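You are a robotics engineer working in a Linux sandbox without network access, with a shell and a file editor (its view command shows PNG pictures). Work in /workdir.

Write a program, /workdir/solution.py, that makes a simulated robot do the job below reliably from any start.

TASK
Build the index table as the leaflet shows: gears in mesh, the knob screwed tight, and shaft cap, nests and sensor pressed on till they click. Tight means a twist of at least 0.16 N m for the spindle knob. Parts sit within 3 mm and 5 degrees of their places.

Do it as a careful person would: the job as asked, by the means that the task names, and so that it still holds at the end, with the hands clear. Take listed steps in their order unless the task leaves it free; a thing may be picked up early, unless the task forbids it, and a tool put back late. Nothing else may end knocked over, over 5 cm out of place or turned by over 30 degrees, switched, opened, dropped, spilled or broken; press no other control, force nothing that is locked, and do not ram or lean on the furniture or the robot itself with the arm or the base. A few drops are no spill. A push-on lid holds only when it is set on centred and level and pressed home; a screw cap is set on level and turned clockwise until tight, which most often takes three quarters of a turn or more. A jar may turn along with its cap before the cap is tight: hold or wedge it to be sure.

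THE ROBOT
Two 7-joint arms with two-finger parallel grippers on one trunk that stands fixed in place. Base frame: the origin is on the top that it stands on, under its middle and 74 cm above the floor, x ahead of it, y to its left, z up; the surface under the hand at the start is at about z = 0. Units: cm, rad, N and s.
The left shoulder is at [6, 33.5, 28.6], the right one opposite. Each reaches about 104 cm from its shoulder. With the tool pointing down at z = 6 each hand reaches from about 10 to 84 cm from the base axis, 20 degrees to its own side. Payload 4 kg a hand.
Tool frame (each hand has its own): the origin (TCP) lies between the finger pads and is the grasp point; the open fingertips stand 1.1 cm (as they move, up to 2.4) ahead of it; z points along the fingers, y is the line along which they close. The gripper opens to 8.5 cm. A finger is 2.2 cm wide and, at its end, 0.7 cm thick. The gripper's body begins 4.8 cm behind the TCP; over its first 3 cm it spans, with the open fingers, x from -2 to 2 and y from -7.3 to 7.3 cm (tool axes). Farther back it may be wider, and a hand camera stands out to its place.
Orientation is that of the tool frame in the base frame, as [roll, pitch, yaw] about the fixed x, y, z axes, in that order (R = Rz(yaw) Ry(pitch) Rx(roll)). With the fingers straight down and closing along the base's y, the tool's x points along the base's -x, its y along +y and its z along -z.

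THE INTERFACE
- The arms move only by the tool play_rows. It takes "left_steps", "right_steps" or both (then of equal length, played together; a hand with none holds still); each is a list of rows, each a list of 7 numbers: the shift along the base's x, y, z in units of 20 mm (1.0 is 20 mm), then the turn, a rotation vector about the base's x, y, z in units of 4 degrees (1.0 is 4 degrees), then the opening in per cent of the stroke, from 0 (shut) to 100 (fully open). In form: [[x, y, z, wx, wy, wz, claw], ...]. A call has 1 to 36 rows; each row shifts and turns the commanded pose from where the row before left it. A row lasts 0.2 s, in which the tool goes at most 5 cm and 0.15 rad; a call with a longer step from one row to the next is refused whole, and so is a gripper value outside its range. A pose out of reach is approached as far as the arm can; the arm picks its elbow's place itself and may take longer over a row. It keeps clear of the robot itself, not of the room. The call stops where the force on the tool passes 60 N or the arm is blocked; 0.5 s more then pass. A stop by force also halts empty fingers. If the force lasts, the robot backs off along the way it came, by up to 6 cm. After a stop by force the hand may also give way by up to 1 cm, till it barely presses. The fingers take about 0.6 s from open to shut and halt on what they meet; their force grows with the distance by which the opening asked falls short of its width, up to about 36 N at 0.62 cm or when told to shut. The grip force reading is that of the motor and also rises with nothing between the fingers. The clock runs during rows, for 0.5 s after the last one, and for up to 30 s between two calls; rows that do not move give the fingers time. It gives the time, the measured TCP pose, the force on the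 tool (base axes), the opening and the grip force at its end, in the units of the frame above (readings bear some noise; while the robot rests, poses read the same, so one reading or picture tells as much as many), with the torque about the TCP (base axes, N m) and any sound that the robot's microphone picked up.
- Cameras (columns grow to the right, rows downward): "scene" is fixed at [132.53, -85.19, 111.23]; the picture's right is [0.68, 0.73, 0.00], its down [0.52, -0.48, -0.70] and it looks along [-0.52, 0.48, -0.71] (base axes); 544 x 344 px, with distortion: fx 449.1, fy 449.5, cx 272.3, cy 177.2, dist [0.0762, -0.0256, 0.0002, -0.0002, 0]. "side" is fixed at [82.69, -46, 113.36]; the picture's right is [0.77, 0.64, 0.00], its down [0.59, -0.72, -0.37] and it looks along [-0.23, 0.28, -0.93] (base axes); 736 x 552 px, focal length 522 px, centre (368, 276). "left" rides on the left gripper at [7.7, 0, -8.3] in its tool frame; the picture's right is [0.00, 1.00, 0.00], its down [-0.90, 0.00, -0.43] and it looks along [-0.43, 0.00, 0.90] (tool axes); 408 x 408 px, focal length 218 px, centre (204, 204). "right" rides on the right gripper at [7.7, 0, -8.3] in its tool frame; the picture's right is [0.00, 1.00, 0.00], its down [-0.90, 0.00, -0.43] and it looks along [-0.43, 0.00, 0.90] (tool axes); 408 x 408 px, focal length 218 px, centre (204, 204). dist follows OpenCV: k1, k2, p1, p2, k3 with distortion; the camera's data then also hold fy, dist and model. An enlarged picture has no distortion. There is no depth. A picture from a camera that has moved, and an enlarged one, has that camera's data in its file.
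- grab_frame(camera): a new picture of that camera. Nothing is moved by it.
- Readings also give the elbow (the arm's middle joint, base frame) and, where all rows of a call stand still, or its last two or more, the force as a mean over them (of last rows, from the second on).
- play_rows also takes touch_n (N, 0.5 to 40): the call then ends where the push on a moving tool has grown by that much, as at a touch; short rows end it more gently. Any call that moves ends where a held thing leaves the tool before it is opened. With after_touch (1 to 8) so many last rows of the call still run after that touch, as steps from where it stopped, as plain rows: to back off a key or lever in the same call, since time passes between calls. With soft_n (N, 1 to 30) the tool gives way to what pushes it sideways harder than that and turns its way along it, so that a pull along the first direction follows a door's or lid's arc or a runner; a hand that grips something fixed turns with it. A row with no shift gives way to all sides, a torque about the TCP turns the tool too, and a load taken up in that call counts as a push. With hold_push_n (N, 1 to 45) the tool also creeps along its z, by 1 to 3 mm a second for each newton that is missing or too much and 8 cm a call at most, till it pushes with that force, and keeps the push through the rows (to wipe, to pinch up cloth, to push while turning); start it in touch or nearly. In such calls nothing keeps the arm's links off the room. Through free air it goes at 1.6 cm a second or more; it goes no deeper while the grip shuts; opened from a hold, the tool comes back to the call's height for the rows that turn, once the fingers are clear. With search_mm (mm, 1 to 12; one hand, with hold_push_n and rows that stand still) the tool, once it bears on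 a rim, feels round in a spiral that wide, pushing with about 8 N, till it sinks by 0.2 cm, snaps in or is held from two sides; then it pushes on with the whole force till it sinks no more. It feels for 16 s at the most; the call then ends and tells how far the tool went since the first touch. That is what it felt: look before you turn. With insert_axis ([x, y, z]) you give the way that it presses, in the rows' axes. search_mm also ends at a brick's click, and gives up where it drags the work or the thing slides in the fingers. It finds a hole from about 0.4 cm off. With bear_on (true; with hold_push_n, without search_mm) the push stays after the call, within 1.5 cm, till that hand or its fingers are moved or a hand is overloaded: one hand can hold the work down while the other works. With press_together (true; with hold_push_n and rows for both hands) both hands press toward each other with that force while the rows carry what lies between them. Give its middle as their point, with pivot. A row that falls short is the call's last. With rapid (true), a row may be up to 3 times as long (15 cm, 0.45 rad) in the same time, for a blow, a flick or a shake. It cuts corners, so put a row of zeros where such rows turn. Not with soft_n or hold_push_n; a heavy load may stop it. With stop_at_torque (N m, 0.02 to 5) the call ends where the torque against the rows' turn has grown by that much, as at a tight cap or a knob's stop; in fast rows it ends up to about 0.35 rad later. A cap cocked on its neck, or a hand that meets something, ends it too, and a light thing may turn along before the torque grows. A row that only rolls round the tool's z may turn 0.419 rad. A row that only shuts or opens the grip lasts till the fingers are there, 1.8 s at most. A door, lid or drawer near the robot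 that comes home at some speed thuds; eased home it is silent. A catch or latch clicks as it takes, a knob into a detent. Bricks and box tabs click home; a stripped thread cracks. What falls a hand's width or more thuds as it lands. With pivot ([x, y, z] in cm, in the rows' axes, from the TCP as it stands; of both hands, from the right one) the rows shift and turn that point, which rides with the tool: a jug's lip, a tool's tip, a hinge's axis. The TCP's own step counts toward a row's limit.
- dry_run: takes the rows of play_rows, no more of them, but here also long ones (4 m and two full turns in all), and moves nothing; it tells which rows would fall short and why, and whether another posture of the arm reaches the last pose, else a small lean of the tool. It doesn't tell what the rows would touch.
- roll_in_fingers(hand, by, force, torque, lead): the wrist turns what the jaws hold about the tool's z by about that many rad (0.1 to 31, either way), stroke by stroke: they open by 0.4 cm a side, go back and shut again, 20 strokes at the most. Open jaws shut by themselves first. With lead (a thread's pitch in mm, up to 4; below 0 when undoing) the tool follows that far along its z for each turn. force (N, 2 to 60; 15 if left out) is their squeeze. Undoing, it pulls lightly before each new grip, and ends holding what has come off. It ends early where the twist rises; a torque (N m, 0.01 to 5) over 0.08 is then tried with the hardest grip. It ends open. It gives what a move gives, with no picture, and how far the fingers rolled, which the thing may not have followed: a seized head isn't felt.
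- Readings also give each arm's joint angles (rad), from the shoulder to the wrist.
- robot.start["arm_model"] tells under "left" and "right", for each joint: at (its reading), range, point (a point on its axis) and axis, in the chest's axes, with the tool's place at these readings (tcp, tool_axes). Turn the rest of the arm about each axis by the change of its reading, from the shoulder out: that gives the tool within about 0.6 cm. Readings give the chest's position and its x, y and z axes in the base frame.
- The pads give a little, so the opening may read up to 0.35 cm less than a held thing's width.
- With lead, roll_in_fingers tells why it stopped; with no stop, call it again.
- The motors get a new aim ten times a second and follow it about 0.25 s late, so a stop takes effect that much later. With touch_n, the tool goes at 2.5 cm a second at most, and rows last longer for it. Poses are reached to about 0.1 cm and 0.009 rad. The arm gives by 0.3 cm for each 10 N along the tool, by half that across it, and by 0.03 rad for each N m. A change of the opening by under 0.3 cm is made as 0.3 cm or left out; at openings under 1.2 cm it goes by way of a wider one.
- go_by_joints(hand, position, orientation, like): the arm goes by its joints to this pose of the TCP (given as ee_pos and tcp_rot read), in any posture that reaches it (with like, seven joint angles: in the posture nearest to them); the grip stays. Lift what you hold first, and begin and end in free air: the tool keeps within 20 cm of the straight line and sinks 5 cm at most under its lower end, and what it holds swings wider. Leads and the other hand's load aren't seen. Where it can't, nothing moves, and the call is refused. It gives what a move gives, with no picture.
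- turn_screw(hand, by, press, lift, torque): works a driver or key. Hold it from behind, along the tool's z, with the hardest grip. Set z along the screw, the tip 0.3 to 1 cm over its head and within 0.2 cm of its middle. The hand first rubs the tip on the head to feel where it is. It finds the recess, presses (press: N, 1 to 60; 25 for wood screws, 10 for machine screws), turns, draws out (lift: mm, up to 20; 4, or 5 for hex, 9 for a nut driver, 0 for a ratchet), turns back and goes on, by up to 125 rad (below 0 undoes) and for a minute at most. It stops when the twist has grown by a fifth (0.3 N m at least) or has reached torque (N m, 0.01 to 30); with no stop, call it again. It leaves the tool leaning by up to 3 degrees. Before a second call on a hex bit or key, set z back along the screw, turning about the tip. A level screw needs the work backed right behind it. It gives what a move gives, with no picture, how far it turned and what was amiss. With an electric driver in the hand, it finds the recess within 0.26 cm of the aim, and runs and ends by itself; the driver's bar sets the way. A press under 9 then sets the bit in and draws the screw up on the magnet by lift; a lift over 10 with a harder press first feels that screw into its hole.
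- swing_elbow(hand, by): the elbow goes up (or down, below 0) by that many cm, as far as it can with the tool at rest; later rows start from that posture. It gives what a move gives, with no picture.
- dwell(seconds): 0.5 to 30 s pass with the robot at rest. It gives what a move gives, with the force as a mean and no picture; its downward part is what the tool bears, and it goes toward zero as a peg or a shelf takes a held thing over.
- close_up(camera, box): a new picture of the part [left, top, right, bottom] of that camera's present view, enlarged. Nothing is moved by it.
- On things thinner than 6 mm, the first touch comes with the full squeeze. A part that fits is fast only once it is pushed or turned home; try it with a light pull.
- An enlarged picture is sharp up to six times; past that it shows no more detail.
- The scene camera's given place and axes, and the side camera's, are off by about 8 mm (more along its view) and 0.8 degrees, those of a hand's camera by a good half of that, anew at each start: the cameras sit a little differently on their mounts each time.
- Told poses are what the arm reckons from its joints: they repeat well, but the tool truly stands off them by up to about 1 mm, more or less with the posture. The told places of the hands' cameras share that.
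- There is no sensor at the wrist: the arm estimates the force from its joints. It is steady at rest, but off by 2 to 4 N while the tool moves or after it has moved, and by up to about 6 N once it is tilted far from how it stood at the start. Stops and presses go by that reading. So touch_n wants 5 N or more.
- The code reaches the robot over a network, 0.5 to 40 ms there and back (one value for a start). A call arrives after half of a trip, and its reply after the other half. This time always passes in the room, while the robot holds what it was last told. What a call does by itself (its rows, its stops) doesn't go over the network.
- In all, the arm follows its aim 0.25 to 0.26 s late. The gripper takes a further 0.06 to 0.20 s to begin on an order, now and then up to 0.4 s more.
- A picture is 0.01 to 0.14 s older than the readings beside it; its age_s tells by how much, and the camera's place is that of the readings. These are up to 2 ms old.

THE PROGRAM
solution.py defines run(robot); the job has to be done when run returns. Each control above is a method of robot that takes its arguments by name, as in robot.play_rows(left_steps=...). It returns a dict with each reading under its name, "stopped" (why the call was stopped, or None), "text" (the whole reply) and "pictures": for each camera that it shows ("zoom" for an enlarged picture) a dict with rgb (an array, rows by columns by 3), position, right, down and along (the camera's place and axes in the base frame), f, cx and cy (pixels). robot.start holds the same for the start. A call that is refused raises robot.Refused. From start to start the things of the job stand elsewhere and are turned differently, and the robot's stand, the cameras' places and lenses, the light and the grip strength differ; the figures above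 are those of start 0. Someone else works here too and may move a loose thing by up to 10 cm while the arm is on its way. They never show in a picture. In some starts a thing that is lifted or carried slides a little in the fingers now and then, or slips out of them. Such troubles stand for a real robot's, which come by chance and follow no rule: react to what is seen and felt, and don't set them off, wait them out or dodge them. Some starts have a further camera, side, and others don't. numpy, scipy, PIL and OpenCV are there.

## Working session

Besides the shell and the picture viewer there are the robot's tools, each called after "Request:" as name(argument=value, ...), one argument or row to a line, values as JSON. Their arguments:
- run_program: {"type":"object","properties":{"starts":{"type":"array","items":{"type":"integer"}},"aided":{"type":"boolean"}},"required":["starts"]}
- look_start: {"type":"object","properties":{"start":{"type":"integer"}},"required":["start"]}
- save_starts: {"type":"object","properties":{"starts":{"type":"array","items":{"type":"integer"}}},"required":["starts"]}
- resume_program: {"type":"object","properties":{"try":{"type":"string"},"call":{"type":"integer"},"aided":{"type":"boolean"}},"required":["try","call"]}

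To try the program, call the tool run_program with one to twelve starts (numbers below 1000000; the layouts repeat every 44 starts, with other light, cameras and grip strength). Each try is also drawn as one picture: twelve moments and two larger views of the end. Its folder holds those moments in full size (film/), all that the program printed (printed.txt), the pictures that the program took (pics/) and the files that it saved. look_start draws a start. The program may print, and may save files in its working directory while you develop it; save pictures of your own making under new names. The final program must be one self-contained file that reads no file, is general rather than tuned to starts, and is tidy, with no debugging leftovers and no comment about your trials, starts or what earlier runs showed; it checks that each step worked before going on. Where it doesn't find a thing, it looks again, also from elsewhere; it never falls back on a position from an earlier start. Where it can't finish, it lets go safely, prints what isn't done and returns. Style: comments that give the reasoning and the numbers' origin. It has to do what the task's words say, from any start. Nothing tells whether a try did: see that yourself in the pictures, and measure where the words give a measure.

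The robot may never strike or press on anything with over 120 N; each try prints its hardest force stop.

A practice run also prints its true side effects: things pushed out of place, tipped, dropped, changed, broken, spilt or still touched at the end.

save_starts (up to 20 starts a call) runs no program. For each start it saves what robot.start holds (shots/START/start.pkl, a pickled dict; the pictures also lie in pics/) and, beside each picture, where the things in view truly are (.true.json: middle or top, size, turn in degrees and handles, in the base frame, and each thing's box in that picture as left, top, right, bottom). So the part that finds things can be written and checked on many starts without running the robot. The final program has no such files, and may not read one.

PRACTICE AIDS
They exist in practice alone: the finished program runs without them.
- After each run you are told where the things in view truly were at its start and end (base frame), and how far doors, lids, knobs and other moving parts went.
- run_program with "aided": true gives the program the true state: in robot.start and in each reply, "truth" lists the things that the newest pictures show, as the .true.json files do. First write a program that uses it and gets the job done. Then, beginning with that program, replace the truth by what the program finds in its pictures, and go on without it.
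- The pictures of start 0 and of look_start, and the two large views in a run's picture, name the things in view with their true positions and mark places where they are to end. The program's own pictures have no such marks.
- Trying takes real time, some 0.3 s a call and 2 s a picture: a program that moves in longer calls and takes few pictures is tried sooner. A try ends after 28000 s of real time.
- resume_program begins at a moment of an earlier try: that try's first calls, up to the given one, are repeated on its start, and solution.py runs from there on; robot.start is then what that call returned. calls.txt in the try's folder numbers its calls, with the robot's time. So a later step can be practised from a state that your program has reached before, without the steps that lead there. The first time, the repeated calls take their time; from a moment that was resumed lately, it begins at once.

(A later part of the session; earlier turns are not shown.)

```bash
cd /workdir && cat src/30_body.py src/40_arm.py
```

```text
# ---------------------------------------------------------------- the robot's shape and reach

CAMERA = Pose(np.array([7.7, 0.0, -8.3]), np.array([[0, 1, 0], [-0.9026, 0, -0.4304], [-0.4304, 0, 0.9026]]).T)
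FULL_GAP = 8.5

# The trunk as balls (x, y, z, radius): its foot, the clamp on it and the pole that leans back.
TRUNK = np.array([(0, 0, 2.2, 5.5), (0, 0, 6, 5.0), *((x, 0, 11, 3.8) for x in (0, -4, -8)),
                  *((x, y, 10.8, 2.0) for x in (3.7, 6.2) for y in (-1.3, 1.3)),
                  *((-0.29 * (z - 12), 0, z, 3.2) for z in range(14, 90, 4))], float)

# The arm as (link, height with the arm stretched upright, radius); the joints' housings are the thick spots.
ARM_BALLS = np.array([(0, 3, 4.3), (0, 8, 5.2), (0, 13, 5.0), (0, 18, 5.2), (0, 23, 6.2), (0, 28.6, 7.4),
                      (1, 35, 6.8), (1, 42, 5.8), (2, 49.6, 5.2), (2, 57, 5.8), (2, 64, 6.8), (2, 70.7, 7.6),
                      (3, 77, 6.6), (3, 84, 5.2), (4, 91.5, 4.6), (4, 97, 5.4), (4, 102.1, 6.4),
                      (5, 107, 5.4), (5, 112, 4.2), (6, 116.5, 4.2), (6, 121, 4.2), (6, 124.5, 3.9)])
COLUMN, FOREARM, WRIST = 7, 14, 17      # where these begin among the balls; the column all but stands still


def tip_ahead(gap):
    """How far the fingertips stand ahead of the TCP: they swing on links 5.7 long, from 1.1 ahead
    when open to 2.4 when shut."""
    return 1.1 + 0.93 * (np.sqrt(5.7 ** 2 - (gap / 2 - 0.5) ** 2) - 4.3)


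def hand_balls(gap):
    """The hand in the tool's frame: the wrist's module, the camera and the fingers' links, which
    are the first twelve, then the pads."""
    tip, half = tip_ahead(gap), gap / 2
    balls = [(5.6, y, -15.3, 2.3) for y in (-3, 0, 3)] + [(8.6, 0, -9.8, 2.4)]
    for side in (1, -1):
        balls += [(0, side * 3.6, -7.5, 2.5), (0, side * (3.2 + 0.5 * half), tip - 7.4, 2.1),
                  (0, side * (2.0 + 0.8 * half), tip - 5.4, 2.0), (0, side * (half + 1.3), tip - 3.6, 1.6)]
    for side, x in grid((1, -1), (-0.7, 0, 0.7)):
        balls += [(x, side * (half + 0.9), tip - back, 0.8) for back in (2.4, 1.5)]
        balls += [(x, side * (half + 0.4), tip - 0.45, 0.45)]
    return np.array(balls)


class Chain:
    """An arm's kinematics, from the told model turned back to all joints at 0."""

    def __init__(self, start, side):
        model = start["arm_model"][side]
        chest = Pose(np.array(start["chest position"], float), np.array(start["chest axes"], float).T)
        self.axis = np.array(model["axis"]) @ chest.axes.T
        self.axis /= norm(self.axis)[:, None]
        self.point, self.limits = chest(model["point"]), np.array(model["range"])
        turns, shifts = (part[0] for part in self.links(-np.array([model["at"]])))
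        self.axis = np.einsum("kij,kj->ki", turns, self.axis)
        self.point = np.einsum("kij,kj->ki", turns, self.point) + shifts
        self.tool = Pose(shifts[6], turns[6]) * chest * Pose(np.array(model["tcp"]), np.array(model["tool_axes"]).T)
        self.shoulder = np.r_[self.point[0, :2], self.point[1, 2]]

    def links(self, joints):
        turn, shift, turns, shifts = np.eye(3)[None], np.zeros((1, 3)), [], []
        for axis, point, angle in zip(self.axis, self.point, joints.T):
            own = spin(axis, angle)
            shift = shift + np.einsum("nij,nj->ni", turn, point - own @ point)
            turn = turn @ own
            turns.append(turn)
            shifts.append(shift)
        return np.stack(turns, 1), np.stack(shifts, 1)

    def forward(self, joints):
        turns, shifts = self.links(np.atleast_2d(joints))
        return turns[:, 6] @ self.tool.at + shifts[:, 6], turns[:, 6] @ self.tool.axes

    def inverse(self, places, axes):
        """Joints for tool poses, and which poses are in reach. The third joint is kept at 0, so
        the elbow stands straight above the line from shoulder to wrist: clear of things on the
        bench and of the walls. A closed form, then Newton steps for the links' small offsets."""
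        places, axes = np.broadcast_arrays(np.reshape(places, (-1, 3, 1)), np.reshape(axes, (-1, 3, 3)))
        places = places[..., 0]
        upper, fore = np.diff(self.point[[1, 3, 5], 2])
        wrist = places - (self.tool.at[2] - self.point[5, 2]) * axes[:, :, 2] - self.shoulder
        q = np.zeros((len(wrist), 7))
        bend = ((wrist ** 2).sum(1) - upper ** 2 - fore ** 2) / (2 * upper * fore)
        q[:, 0] = np.arctan2(wrist[:, 1], wrist[:, 0])
        q[:, 3] = np.arccos(np.clip(bend, -1, 0.99))
        q[:, 1] = (np.arctan2(norm(wrist[:, :2]), wrist[:, 2])
                   - np.arctan2(fore * np.sin(q[:, 3]), upper + fore * np.cos(q[:, 3])))
        rest = (spin(UP, q[:, 0]) @ spin((0, 1, 0), q[:, 1] + q[:, 3])).transpose(0, 2, 1) @ axes @ self.tool.axes.T
        way = np.where(rest[:, 0, 2] >= 0, 1, -1)
        q[:, 4] = np.arctan2(way * rest[:, 1, 2], way * rest[:, 0, 2])
        q[:, 5] = way * np.arccos(np.clip(rest[:, 2, 2], -1, 1))
        q[:, 6] = np.arctan2(way * rest[:, 2, 1], -way * rest[:, 2, 0])
        q *= np.sign(self.axis[:, 1] + self.axis[:, 2])
        for _ in range(4):
            turns, shifts = self.links(q)
            tip = turns[:, 6] @ self.tool.at + shifts[:, 6]
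            left = axes @ (turns[:, 6] @ self.tool.axes).transpose(0, 2, 1)
            error = np.c_[places - tip, 15 * (left - left.transpose(0, 2, 1))[:, (2, 0, 1), (1, 2, 0)]]
            about = np.einsum("nkij,kj->nki", turns, self.axis)
            through = np.einsum("nkij,kj->nki", turns, self.point) + shifts
            effect = np.concatenate([np.cross(about, tip[:, None] - through), 30 * about], 2)
            effect[:, 2] = 0
            step = effect @ np.linalg.solve(effect.transpose(0, 2, 1) @ effect + 0.5 * np.eye(6), error[..., None])
            q += np.clip(step[..., 0], -0.3, 0.3)
        # A nearly straight elbow or wrist makes small tool moves into large joint moves.
        straight = (np.abs(q[:, 5]) < 0.2) & ((np.abs(q[:, 4]) > 0.5) | (np.abs(q[:, 1]) < 0.4))
        usable = (self.slack(q) > 0.08) & (q[:, 3] > 0.3) & ~straight
        return q, (norm(error) < 0.1) & usable

    def slack(self, joints):
        return np.minimum(joints - self.limits[:, 0], self.limits[:, 1] - joints).min(-1)

    def balls(self, joints, in_tool):
        """Balls round the arm, and those given in the tool's frame, for each set of joints."""
        turns, shifts = self.links(np.atleast_2d(joints))
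        link = np.r_[ARM_BALLS[:, 0].astype(int), np.full(len(in_tool), 6)]
        upright = np.vstack([self.point[0] * (1, 1, 0) + ARM_BALLS[:, 1:2] * UP, self.tool(in_tool[:, :3])])
        centres = np.einsum("nkij,kj->nki", turns[:, link], upright) + shifts[:, link]
        radii = np.broadcast_to(np.r_[ARM_BALLS[:, 2], in_tool[:, 3]], centres.shape[:2])
        return np.dstack([centres, radii])


# ---------------------------------------------------------------- the bench and the arms

TALLEST = 5.2       # no loose part, seen or not, is taller
HOVER = 9.0         # the hand travels at least so far above where it takes a part
HAND_ROOM, LINK_ROOM = 2.5, 0.8     # kept free on the way; the balls round the links are generous already
SWIVEL = 2.3        # with the last joint turned further, the arm swings its elbow out to spare it
PAST_TRUNK = 1.9    # with the first joint turned further inward, the arm has to get round the trunk's pole
GUARD = 0.9         # the robot's own guard keeps the hands this much farther off the arms' columns


class Bench:
    """What stands where."""

    def __init__(self, plate, leaflet):
        self.plate, self.leaflet, self.loose = plate, leaflet, []
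        self.filled = []        # the seats that have their part
        self.turn = 0.0         # of the table, from the plate's axes
        self.wanted = None      # the kind that is next; only that is looked for lying any way up
        self.squeeze = 0.0      # by how much the hand may cut into the balls round it, which are up to 0.6 too wide

    @property
    def parts(self):
        return self.loose + [Part(seat.kind, self.plate * seat.pose(self.turn)) for seat in self.filled]

    def tops(self):
        """The flat tops that a part can fall on, each as its middle and the radius that it lies within."""
        wide = [(part.pose(part.kind.body[0][1] * UP), part.kind.radius) for part in self.parts if not part.kind.hidden]
        return wide + [(self.plate((*PLATE_CORNERS.mean(0), PLATE_TOP)), 13.0)]

    def missing(self, kinds):
        known = [part.kind for part in self.parts]
        return any(known.count(kind) < kind.count for kind in kinds)

    def loose_of(self, kind):
        """One that has fallen on to the machine is in the way, so it alone is given."""
        parts = [part for part in self.loose if part.kind is kind]
        return [part for part in parts if part.spot[2] > PLATE_TOP - 0.5] or parts

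    def forget(self, part):
        self.loose = [other for other in self.loose if other is not part]

    def solids(self):
        return [placed_solid(s, self.plate) for s in PLATE_SOLIDS + WALLS] + [placed_solid(LEAFLET_SOLID, self.leaflet)]

    def distance(self, points, gripped=None):
        """From the points to the nearest thing on the bench, or to a wall. What of a gripped part
        and of the post in it fits between the fingers doesn't count."""
        posts = [(*self.plate((x, y, 0))[:2], radius, top) for x, y, radius, top in PLATE_POSTS]
        posts = np.array(posts + [post for part in self.parts for post in part.posts()])
        if gripped:
            wide = posts[:, 2] > gripped.kind.width / 2 + 0.15
            posts = posts[(wide & (not gripped.tilt)) | (norm(posts[:, :2] - gripped.middle[:2]) > 0.5)]
        aside = norm(points[..., None, :2] - posts[:, :2]) - posts[:, 2]
        above = points[..., 2:] - posts[:, 3]
        nearest = np.hypot(np.maximum(aside, 0), np.maximum(above, 0)).min(-1)
        for solid in self.solids():
            nearest = np.minimum(nearest, (points @ solid[:, :3].T - solid[:, 3]).max(-1))
        return nearest

    def inset(self, points):
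        """How far the points lie inside the bench's outline."""
        local = self.plate.inverse()(points)[..., :2]
        return np.minimum(local - BENCH_LOW, BENCH_HIGH - local).min(-1)


def between(balls, others):
    """The least distance of each ball from the other balls."""
    centres = balls[..., :3]
    squared = (centres ** 2).sum(-1)[..., None] - 2 * centres @ others[:, :3].T + (others[:, :3] ** 2).sum(-1)
    return (np.sqrt(np.maximum(squared, 0)) - balls[..., 3:] - others[:, 3]).min(-1)


@dataclass
class Stand:
    """A tool pose to work at, and the step from it back into free air."""
    pose: Pose
    rise: np.ndarray

    def backed(self, share=1.0):
        return self.pose.moved(share * self.rise)


class Link:
    """The robot's controls, and the newest readings that they gave."""

    def __init__(self, robot):
        self.robot, self.now, self.snaps = robot, robot.start, 0

    def call(self, control, **arguments):
        try:
            self.now = {**self.now, **getattr(self.robot, control)(**arguments)}
        except self.robot.Refused as refusal:
            raise Refusal(f"{control} was refused: {refusal}") from None
        self.snaps += bool(re.search("heard:.*(snap|click)", self.now["text"]))
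        if "out of reach" in self.now["text"]:
            self.now["stopped"] = self.now["stopped"] or "out of reach"
        return self.now


class Arm:
    def __init__(self, link, side):
        self.link, self.side, self.chain = link, side, Chain(link.now, side)
        self.bench = self.other = None
        self.aim, self.opening = self.pose, FULL_GAP        # as last ordered
        self.held = None                # a part, with its pose in the tool's frame
        self.mount = np.zeros(6)        # the correction of the camera's told place
        self.plate = None               # the plate as this arm measured it
        self.bench_tint = self.rest = None
        self.stand = None               # where it is at work, if not in free air
        self.failures = []              # tool poses at which it was stopped or got nowhere

    def reading(self, name):
        return np.array(self.link.now[f"{self.side}_{name}"], float)

    @property
    def pose(self):
        return Pose(self.reading("ee_pos"), Rotation.from_euler("xyz", self.reading("tcp_rot")).as_matrix())

    @property
    def joints(self):
        return self.reading("joint angles")

    @property
    def gap(self):
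        return float(self.reading("finger_gap"))

    def holds(self):
        """The pads give by up to 0.35, so a held part reads that much narrower at most."""
        return -0.6 < self.gap - self.held.kind.width < 0.4

    def in_tool(self):
        return np.vstack([hand_balls(self.gap)] + ([self.held.balls()] if self.held else []))

    def balls(self):
        return self.chain.balls(self.joints, self.in_tool())[0]

    def balls_at_rest(self):
        if self.rest is None:
            return self.balls()[:COLUMN]
        return self.chain.balls(self.chain.inverse(self.rest.at, self.rest.axes)[0], hand_balls(FULL_GAP)[:12])[0]

    # -------- what is in reach

    def clearance(self, joints, in_tool, floor, gripped=None, other=None):
        """For each set of joints the least room round the hand, and that round the arm's links.
        Unless its balls are given, the other arm is taken to be at rest."""
        other = self.other.balls_at_rest() if other is None else other
        others, rooms = np.vstack([TRUNK, other[:COLUMN] + (0, 0, 0, GUARD), other[COLUMN:]]), []
        for batch in np.array_split(joints, len(joints) // 100 + 1):
            balls = self.chain.balls(batch, in_tool)
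            room = np.minimum(self.bench.distance(balls[..., :3], gripped), balls[..., 2] - floor) - balls[..., 3]
            room = np.minimum(room, between(balls, others) - 0.5)
            own = between(balls[:, FOREARM:], balls[0, :COLUMN - 1]) - 0.5 - GUARD
            room[:, FOREARM:] = np.minimum(room[:, FOREARM:], own)
            rooms.append(np.c_[room[:, WRIST:].min(1), room[:, COLUMN:WRIST].min(1)])
        return np.vstack(rooms)

    def rate(self, places, axes, rises, gaps, gripped=None):
        """How good it is to work at each of these tool poses, coming straight from its rise, with
        the fingers at any of the gaps: the room, less a cost for strained joints and for an earlier
        failure there; -inf if it can't, or has failed there twice."""
        places, axes, rises = np.broadcast_arrays(*(np.reshape(each, (-1, 3, width))
                                                    for each, width in ((places, 1), (axes, 3), (rises, 1))))
        failed = np.zeros(len(places))
        for pose in self.failures:
            failed += (norm(places[..., 0] - pose.at) < 2) & ((axes * pose.axes).sum((1, 2)) > 1 + 2 * np.cos(0.4))
        worth, live = np.full(len(places), -np.inf), np.flatnonzero(failed < 2)
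        hand = np.vstack([hand_balls(gap) for gap in gaps])
        room, strain = np.full(len(places), 2.5), np.zeros(len(places))
        for share in (0, 1, 0.15, 0.4, 0.7) if rises.any() else (0,):
            if not len(live):
                return worth
            joints, fine = self.chain.inverse((places + share * rises)[live, :, 0], axes[live])
            fine &= np.abs(joints[:, 6]) < SWIVEL
            live, joints = live[fine], joints[fine]
            if len(live):
                # The fingertips may go down to the bench; all else keeps off it.
                free = self.clearance(joints, hand, -2.0, gripped)
                low = (self.chain.balls(joints, hand_balls(gaps[-1])[:12]) @ (0, 0, 1, -1))[:, COLUMN:].min(1)
                room[live] = np.minimum(room[live], free.min(1))
                # Strained are a straight elbow, a joint near its end, and an arm swung round behind the trunk.
                tight = [0.7 - joints[:, 3], 0.4 - self.chain.slack(joints), np.abs(joints[:, 0]) - PAST_TRUNK]
                strain[live] = np.maximum(strain[live], 3 * np.maximum(tight, 0).sum(0) + 0.1 * joints[:, 6] ** 2)
                live = live[(free + self.bench.squeeze > (0.1, LINK_ROOM)).all(1) & (low > 0.3)]
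        worth[live] = (room - strain - 2 * failed)[live]
        return worth

    # -------- moving

    def play(self, poses, **options):
        """One row to each pose; gives why the move was stopped, if it was. Rows count from the
        ordered pose, so that is kept track of; where the tool gave way or stopped, it is read."""
        rows, last = [], self.aim
        for pose in poses:
            turn = Rotation.from_matrix(pose.axes @ last.axes.T).as_rotvec()
            rows.append([*map(float, (pose.at - last.at) / 2), *map(float, np.degrees(turn) / 4),
                         float(100 * self.opening / FULL_GAP)])
            last = pose
        stopped = self.link.call("play_rows", **{f"{self.side}_steps": rows}, **options)["stopped"]
        self.aim = self.pose if stopped or "hold_push_n" in options else last
        return stopped

    def line(self, goal, step=3.0, **options):
        shift, turn = goal.at - self.aim.at, Rotation.from_matrix(goal.axes @ self.aim.axes.T).as_rotvec()
        count = min(int(max(norm(shift) / step, norm(turn) / 0.13)) + 1, 36)
        return self.play([self.aim.moved(shift * k / count, turn * k / count) for k in range(1, count + 1)], **options)

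    def set_gap(self, gap):
        self.opening = min(gap, FULL_GAP)
        self.play([self.aim])

    def sweep(self, a, b):
        """Postures along the straight way between two, so close that no ball can skip a thing."""
        return np.linspace(a, b, int(np.abs(b - a) @ (25, 25, 15, 20, 10, 10, 4)) + 2)

    def route(self, goal):
        """Postures that lead to the goal with room all round: straight, or else through a web of
        random postures whose legs are tested only when the shortest way wants them."""
        ends, random = np.array([self.joints, goal]), np.random.default_rng(0)
        room = partial(self.clearance, in_tool=self.in_tool(), floor=TALLEST, other=self.other.balls())
        at_ends = room(ends) - 0.3

        def clear(joints):
            """An end may be cramped; the room asked for grows with the way from it."""
            away = np.abs(joints[:, None] - ends)[..., :6].max(-1, keepdims=True)
            return (room(joints) > np.minimum((at_ends + growth * away).min(1), (HAND_ROOM, LINK_ROOM))).all(1)

        for count, growth in ((0, 6), (150, 6), (400, 3), (900, 0)):
            nodes = np.vstack([ends, self.waypoints(ends, count, random)])
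            nodes = nodes[clear(nodes)]
            free = lru_cache(None)(lambda a, b: clear(self.sweep(nodes[a], nodes[b])).all())
            if free(0, 1):
                return [goal]
            # Long legs cost extra, as they are seldom free; starting and stopping costs as much as 0.3 rad.
            moves = np.abs(nodes[:, None] - nodes)[..., :6].max(-1)
            cost = 0.3 + moves + 0.5 * moves ** 2
            for _ in range(count):
                before, way = dijkstra(cost, indices=1, return_predecessors=True)[1], [0]
                while before[way[-1]] >= 0:
                    way.append(before[way[-1]])
                if way[-1] != 1:
                    break
                blocked = next((leg for leg in zip(way, way[1:]) if not free(*leg)), None)
                if not blocked:
                    short = [0]
                    while short[-1] != 1:
                        short.append(next(k for k in way[::-1] if free(short[-1], k)))
                    return nodes[short[1:]]
                cost[blocked] = cost[blocked[::-1]] = np.inf
        raise Cramped(f"the {self.side} arm finds no free way")

    def waypoints(self, ends, count, random):
        """Random postures near or between the ends, and folded ones with the fingers down, which
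        pass over the leaflet and stay off the walls."""
        nodes = ends[0] + np.clip(random.uniform(-0.5, 1.5, (count, 1)), 0, 1) * (ends[1] - ends[0])
        spread = random.uniform(0.1, 0.7, (count, 1)) * (0.8, 0.7, 0, 0.8, 0.3, 0.6, 0.3)
        nodes += spread * random.normal(size=(count, 7))
        folded = nodes[::2]
        folded[:, 1], folded[:, 3] = random.uniform((-0.6, 0.8), (0.6, 2.3), (len(folded), 2)).T
        folded[:, 4], folded[:, 5] = 0.3 * folded[:, 4], np.pi - folded[:, 1] - folded[:, 3]
        usable = (self.chain.slack(nodes) > 0.15) & (nodes[:, 3] > 0.5) & (np.abs(nodes[:, 6]) < SWIVEL)
        usable &= np.abs(nodes[:, 5]) > 0.4     # it isn't to halt with two of the wrist's axes in line
        return nodes[usable] * (1, 1, 0, 1, 1, 1, 1)

    def swing(self, joints, splits=3):
        """Straight to a posture. Where that would bow out by 20 or sink by 5, the robot takes a way
        of its own, whatever stands there; so a wide arc is made in parts, as is a refused move."""
        way = np.linspace(self.joints, joints, 11)
        places, axes = self.chain.forward(way)
        bow = norm(places - np.linspace(places[0], places[-1], len(way))).max()
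        if bow < 14 and places[:, 2].min() > places[[0, -1], 2].min() - 3:
            try:
                reply = self.link.call("go_by_joints", hand=self.side, position=places[-1].tolist(),
                                       orientation=Rotation.from_matrix(axes[-1]).as_euler("xyz").tolist(),
                                       like=joints.tolist())
            except Refusal:
                if not splits:
                    raise
                splits -= 1
            else:
                self.aim = self.pose
                if reply["stopped"]:
                    raise Trouble(f"the {self.side} arm was stopped on its way: {reply['stopped']}")
                return
        # It halts near the middle, but not with two of the wrist's axes in line.
        self.swing(max(way[[5, 4, 6, 3, 7]], key=lambda posture: min(abs(posture[5]), 0.3)), splits)
        self.swing(joints, splits)

    def travel(self, goal):
        """To a tool pose in free air. It goes by joints, since rows let the elbow wander."""
        joints, fine = self.chain.inverse(goal.at, goal.axes)
        if not fine[0]:
            raise Cramped(f"the {self.side} arm can't reach there")
        for posture in self.route(joints[0]):
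            self.swing(posture)

    def approach(self, stand):
        try:
            self.travel(stand.backed())
        except Cramped:
            self.failures += [stand.pose] * 2
            raise
        self.stand = stand

    def fail(self, trouble):
        """Gives up at this stand, which makes others more likely to be chosen."""
        self.failures.append(self.stand.pose)
        raise Trouble(trouble)

    def back_out(self):
        """Back into free air, in the line along which it came."""
        if self.stand:
            rise = self.stand.rise
            if self.line(self.aim.moved(rise * (self.stand.backed().at[2] - self.aim.at[2]) / rise[2]), 2.0):
                raise Trouble(f"the {self.side} hand was stopped on its way up")
            self.stand = None

    def choose_rest(self):
        """Folded up beside its own column, where it is least in the other arm's way."""
        headings, heights = grid(span(2.6, 0.2), (24, 38, 46)).T
        places = self.chain.shoulder * (1, 1, 0) + np.c_[30 * np.cos(headings), 30 * np.sin(headings), heights]
        axes = fingers_down(headings + np.pi)
        joints, fine = self.chain.inverse(places, axes)
        lack = np.maximum((HAND_ROOM + 1, LINK_ROOM) - self.clearance(joints, hand_balls(FULL_GAP), TALLEST), 0)
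        outward = np.sign(self.chain.shoulder[1]) * 1.2
        best = np.argmin(np.where(fine, np.abs(headings - outward) + 0.01 * heights + 10 * lack.sum(1), np.inf))
        self.rest = Pose(places[best], axes[best])

    def park(self):
        if norm(self.pose.at - self.rest.at) > 2:
            self.travel(self.rest)

    # -------- looking

    def camera(self, pose=None):
        return (pose or self.pose) * CAMERA

    def view(self, picture):
        hidden = [TRUNK + (0, 0, 0, 0.5), self.other.balls() + (0, 0, 0, 0.5),
                  self.chain.balls(self.joints, hand_balls(self.gap))[0]]
        return View(picture, self.mount, np.vstack(hidden), self.bench.solids(), self.bench_tint)

    def look(self):
        return self.view(self.link.call("grab_frame", camera=self.side)["pictures"][self.side])

    def zoom(self, point, radius):
        """An enlarged picture of what lies within the radius of a point."""
        wide = self.link.robot.start["pictures"][self.side]
        size, local = len(wide["rgb"]), self.camera().inverse()(point)
        depth = max(local[2], 1.0)
        half = np.clip(wide["f"] * radius / depth, size / 12, size / 2)     # sharp up to six times
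        middle = np.clip(local[:2] / depth * wide["f"] + (wide["cx"], wide["cy"]), half, size - half)
        corners = [int(round(value)) for value in (*(middle - half), *(middle + half))]
        return self.view(self.link.call("close_up", camera=self.side, box=corners)["pictures"]["zoom"])
```

```bash
cd /workdir && cat src/50_look.py
```

```text
# ---------------------------------------------------------------- measuring and searching

def calibration_stands(arm):
    """Three poses over the spindle, as far turned from each other as can be, and one a step aside."""
    plate = arm.bench.plate
    toward = (arm.chain.shoulder - plate.at) * (1, 1, 0)
    toward /= norm(toward)
    headings = np.arctan2(toward[1], toward[0]) + span(2.2, 0.1)
    stands = []
    for back in (0, 4, 8, 12, 16):
        place = plate.at + back * toward + 18 * UP
        free = headings[arm.rate(place, fingers_down(headings), 0 * UP, [FULL_GAP]) > -1]
        if len(free) and np.ptp(free) > 2:
            stands = [Pose(place, fingers_down(heading)) for heading in free[[0, len(free) // 2, -1]]]
            break
    if not stands:
        raise Trouble(f"the {arm.side} hand can't get over the plate")
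    stands.sort(key=lambda pose: arm.chain.inverse(pose.at, pose.axes)[0][0, 6] * -arm.joints[6])
    steps = 9 * ring(1, 0)[:, 0] + 4 * UP
    worth = arm.rate(stands[-1].at + steps, stands[-1].axes, 0 * UP, [FULL_GAP]) + 0.02 * steps @ stands[-1].axes[:, 0]
    return stands + [stands[-1].moved(steps[worth.argmax()])] * int(worth.max() > -np.inf)


def calibrate(arm):
    """Measures the plate and the camera's mount together. Turning the hand about its own axis
    moves the mount's error round the plate, which stays."""
    plate = arm.bench.plate
    sightings = []

    def misfit(values):
        errors = []
        for view, points, pixels in sightings:
            view.mount(values[:6])
            errors.append((view.pixel(arm.bench.plate.moved(values[6:9], values[9:])(points)) - pixels).ravel())
        # A camera sits within about 0.4 and 0.008 of its told place, the bench within 0.1 of level 0.
        spread = (0.4, 0.4, 0.4, 0.008, 0.008, 0.008, 3, 3, 0.05, 0.002, 0.002, 0.1)
        return np.r_[np.concatenate(errors), 2 * values / spread]

    def sight(view, wire, pose):
        if view.support(wire, pose) > SURE:
            placed = placed_wire(wire, pose)
            shown = view.shown(placed)
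            sightings.append((view, wire[shown, 0], view.pixel(placed[shown, 0])))
            return True
        return False

    good = 0
    for stand in calibration_stands(arm):
        arm.travel(stand)
        view = arm.zoom(plate((1.5, 0, PLATE_TOP)), 15)
        view.solids = []        # the plate's rough place must not hide its true edges
        pose = match_plate(view, plate)
        if not sight(view, PLATE_WIRE, pose):
            continue
        view = arm.zoom(pose(SPINDLE_TOP * UP), 2.5)
        wire = np.vstack([SPINDLE_WIRE, flanks(0.595, 8.0, 10.3, pose.inverse()(view.pose.at))])
        pose = view.search(wire, [pose], 0.4, 0.02)
        good += sight(view, wire, view.refine(wire, pose, (0.1, 0.1, *[FIXED] * 4)))
        fit = least_squares(misfit, np.zeros(12), x_scale="jac")
        arm.mount, plate = fit.x[:6], arm.bench.plate.moved(fit.x[6:9], fit.x[9:])
    if good < 3:
        raise Trouble(f"the {arm.side} camera doesn't make out the plate")
    arm.plate = plate


def open_bench(view, bench):
    """The pixels in which bare bench or a new part is to be expected."""
    known = [part.balls() for part in bench.parts]
    spindle = [[*bench.plate((0, 0, z)), 1.0] for z in range(3, 13)]
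    solids = [solid + (0, 0, 0, 0.5) for solid in bench.solids()]
    pixels = grid(*map(np.arange, view.size[::-1]))[:, ::-1]
    on_bench = bench.inset(view.ground(pixels, 0)).reshape(view.size[::-1]) > 1
    return on_bench & view.open_pixels(0, np.vstack([view.balls, spindle, *known]) + (0, 0, 0, 0.35), solids)


def blobs(view, clear):
    """Coloured patches among the clear pixels, the widest first: colour, pixel, width in cm."""
    found, block = [], np.ones((3, 3))
    for colour in dict.fromkeys(kind.colour for kind in KINDS):
        # Closing joins up a ring's glints, opening drops the fringes along other things' edges.
        mask = cv2.morphologyEx((view.coloured(colour) & clear).astype(np.uint8), cv2.MORPH_CLOSE, block)
        _, _, stats, centres = cv2.connectedComponentsWithStats(cv2.morphologyEx(mask, cv2.MORPH_OPEN, block))
        for (left, top, wide, high, area), centre in zip(stats[1:], centres[1:]):
            scale = view.scale(view.ground(centre, 1.0))
            if area > max(0.8 * scale ** 2, 0.2 * max(wide, high) ** 2):    # the cap covers 2.5 square cm
                found.append((colour, np.array([left + wide / 2, top + high / 2]) - 0.5, max(wide, high) / scale))
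    return sorted(found, key=lambda blob: -blob[2])


def stands_free(view, part):
    """Whether bench or shadow shows all round a part. Seen edge on, a fallen part is a mere
    oblong, which the corners of the robot's feet and of the leaflet would fit as well."""
    halo = Pose(part.middle, view.pose.axes)(ring(part.kind.reach + 0.3, 0)[:, 0])
    bare = view.coloured("bench") | (view.smooth.max(-1) < DARK)
    return (view.sample(bare, halo) & view.sees(halo)).mean() > 0.7


def identify(arm, view, colour, pixel, width):
    """The part that a blob of a wide picture shows, from an enlarged one; None if none fits."""
    kinds = [kind for kind in KINDS if kind.colour == colour and 0.9 * kind.radius < width < 4 * kind.radius + 3]
    if not kinds:
        return None
    close = arm.zoom(view.ground(pixel, 1.0), 1.2 * max(kind.radius + kind.height / 2 for kind in kinds) + 1)

    def match(kind, level, yaw=0.0, tilt=0.0):
        guess = Part(kind, kind.resting(view.ground(pixel, level) * (1, 1, 0), yaw, tilt))
        part, fit = match_part(close, guess, 1.0 + 0.3 * kind.radius + 0.3 * kind.height * bool(tilt))
        return part, fit * (not tilt or stands_free(close, part))

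    fits, kind = [match(kind, 0.8 * kind.body[0][1]) for kind in kinds], arm.bench.wanted
    if kind in kinds and kind.hidden and max(fit for _, fit in fits) < SURE + 0.2:
        fits += [match(kind, 0.8 * kind.height, 0.0, UPSIDE_DOWN)]
        fits += [match(kind, kind.radius, k * np.pi / 3, ON_SIDE) for k in range(6)]
    part, fit = max(fits, key=lambda each: each[1])
    return part if fit > SURE else None


def take_stock(arm):
    """Brings the list of loose parts up to date with a wide picture, which it gives back."""
    view, bench = arm.look(), arm.bench
    clear = open_bench(view, bench)
    if clear.mean() > 0.05:
        view.balance(clear)
        arm.bench_tint = view.bench_tint
    for part in bench.loose:
        if view.sees(part.face()).all() and view.sample(view.coloured("bench"), part.face()).mean() > 0.7:
            bench.forget(part)
    for colour, pixel, width in blobs(view, open_bench(view, bench)):
        spot = view.ground(pixel, 1.0)
        if any(norm((spot - part.middle)[:2]) < part.kind.radius for part in bench.loose):
            continue
        part = identify(arm, view, colour, pixel, width)
        if part:
            bench.loose = [p for p in bench.loose if norm(p.spot - part.spot) > p.kind.radius] + [part]
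    return view


def search_top(arm, middle, radius):
    """Looks for the wanted part on a flat top. Grey on grey makes no blob, so its wire is tried
    wherever there is room for it; a grey oblong would fit the plate's own corners too well."""
    bench, kind = arm.bench, arm.bench.wanted
    view = arm.zoom(middle, radius + 1)
    shifts = grid(span(radius, 0.2), span(radius, 0.2), [0.0])
    shifts = shifts[np.abs(bench.distance(middle + shifts + 0.8 * kind.radius * UP) - 0.8 * kind.radius) < 0.03]
    shifts = shifts[view.sees(middle + shifts + UP)]
    view.balls, fits = view.balls[:0], []
    ways = [(k * kind.period / 3, 0.0) for k in range(3 if kind.period else 1)] + [(0.0, UPSIDE_DOWN)]
    for yaw, tilt in ways + [(k * np.pi / 6, ON_SIDE) for k in range(12 * (kind.colour != "grey"))]:
        guess = Part(kind, kind.resting(middle, yaw, tilt))
        coloured = shifts[view.sample(view.coloured(kind.colour), guess.face() + shifts[:, None]).mean(1) > 0.4]
        if len(coloured):
            part, fit = match_part(view, Part(kind, view.scan(guess.wire, [guess.pose], coloured, 0.2)), 0.3)
            fits.append((fit - 0.1 * bool(tilt), part))
    fit, part = max(fits, key=lambda each: each[0], default=(0.0, None))
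    if fit > SURE - 0.15:
        part, fit = match_part(arm.zoom(part.middle, kind.reach + 1), part, 0.3)
        if fit > SURE + 0.05:
            bench.loose.append(part)


def visible(camera, points, balls, solids):
    """Which points a hand camera shows well: off the picture's rim, near and not too flat."""
    local, rays = camera.inverse()(points), points - camera.at
    good = (np.abs(local[:, :2]).max(1) < 0.85 * local[:, 2]) & (norm(rays) < 62) & (-rays[:, 2] > 0.6 * norm(rays))
    good[good] = in_sight(camera.at, points[good], balls, solids)
    return good


def best_lookout(arm, cells, worth, random):
    """Among random poses the one from which the arm's camera shows the most of the cells' worth."""
    count, bench = 250, arm.bench
    target = cells[random.choice(len(cells), count, p=worth / worth.sum())]
    places = target + random.normal(size=(count, 3)) * (14, 14, 0) + random.uniform(20, 40, (count, 1)) * UP
    toward = arm.chain.shoulder - places
    headings = np.arctan2(toward[:, 1], toward[:, 0]) + random.uniform(-1.5, 1.5, count)
    axes = fingers_down(headings, random.uniform(-0.9, 0.3, count))
    joints, fine = arm.chain.inverse(places, axes)
    fine &= (arm.clearance(joints, arm.in_tool(), TALLEST) > (HAND_ROOM + 1, LINK_ROOM)).all(1)
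    fine &= np.abs(joints[:, 6]) < SWIVEL
    fine &= joints[:, 0] * np.sign(arm.chain.shoulder[1]) < PAST_TRUNK
    fixed, solids, best = np.vstack([TRUNK, arm.other.balls_at_rest()]), bench.solids(), (0.0, None)
    for k in np.flatnonzero(fine):
        pose = Pose(places[k], axes[k])
        balls = np.vstack([fixed, arm.chain.balls(joints[k], hand_balls(arm.gap))[0]]) + (0, 0, 0, 1)
        gain = worth[visible(arm.camera(pose), cells, balls, solids)].sum()
        gain /= 4 + np.abs(joints[k] - arm.joints).max()
        if gain > best[0]:
            best = (gain, pose)
    return best
```

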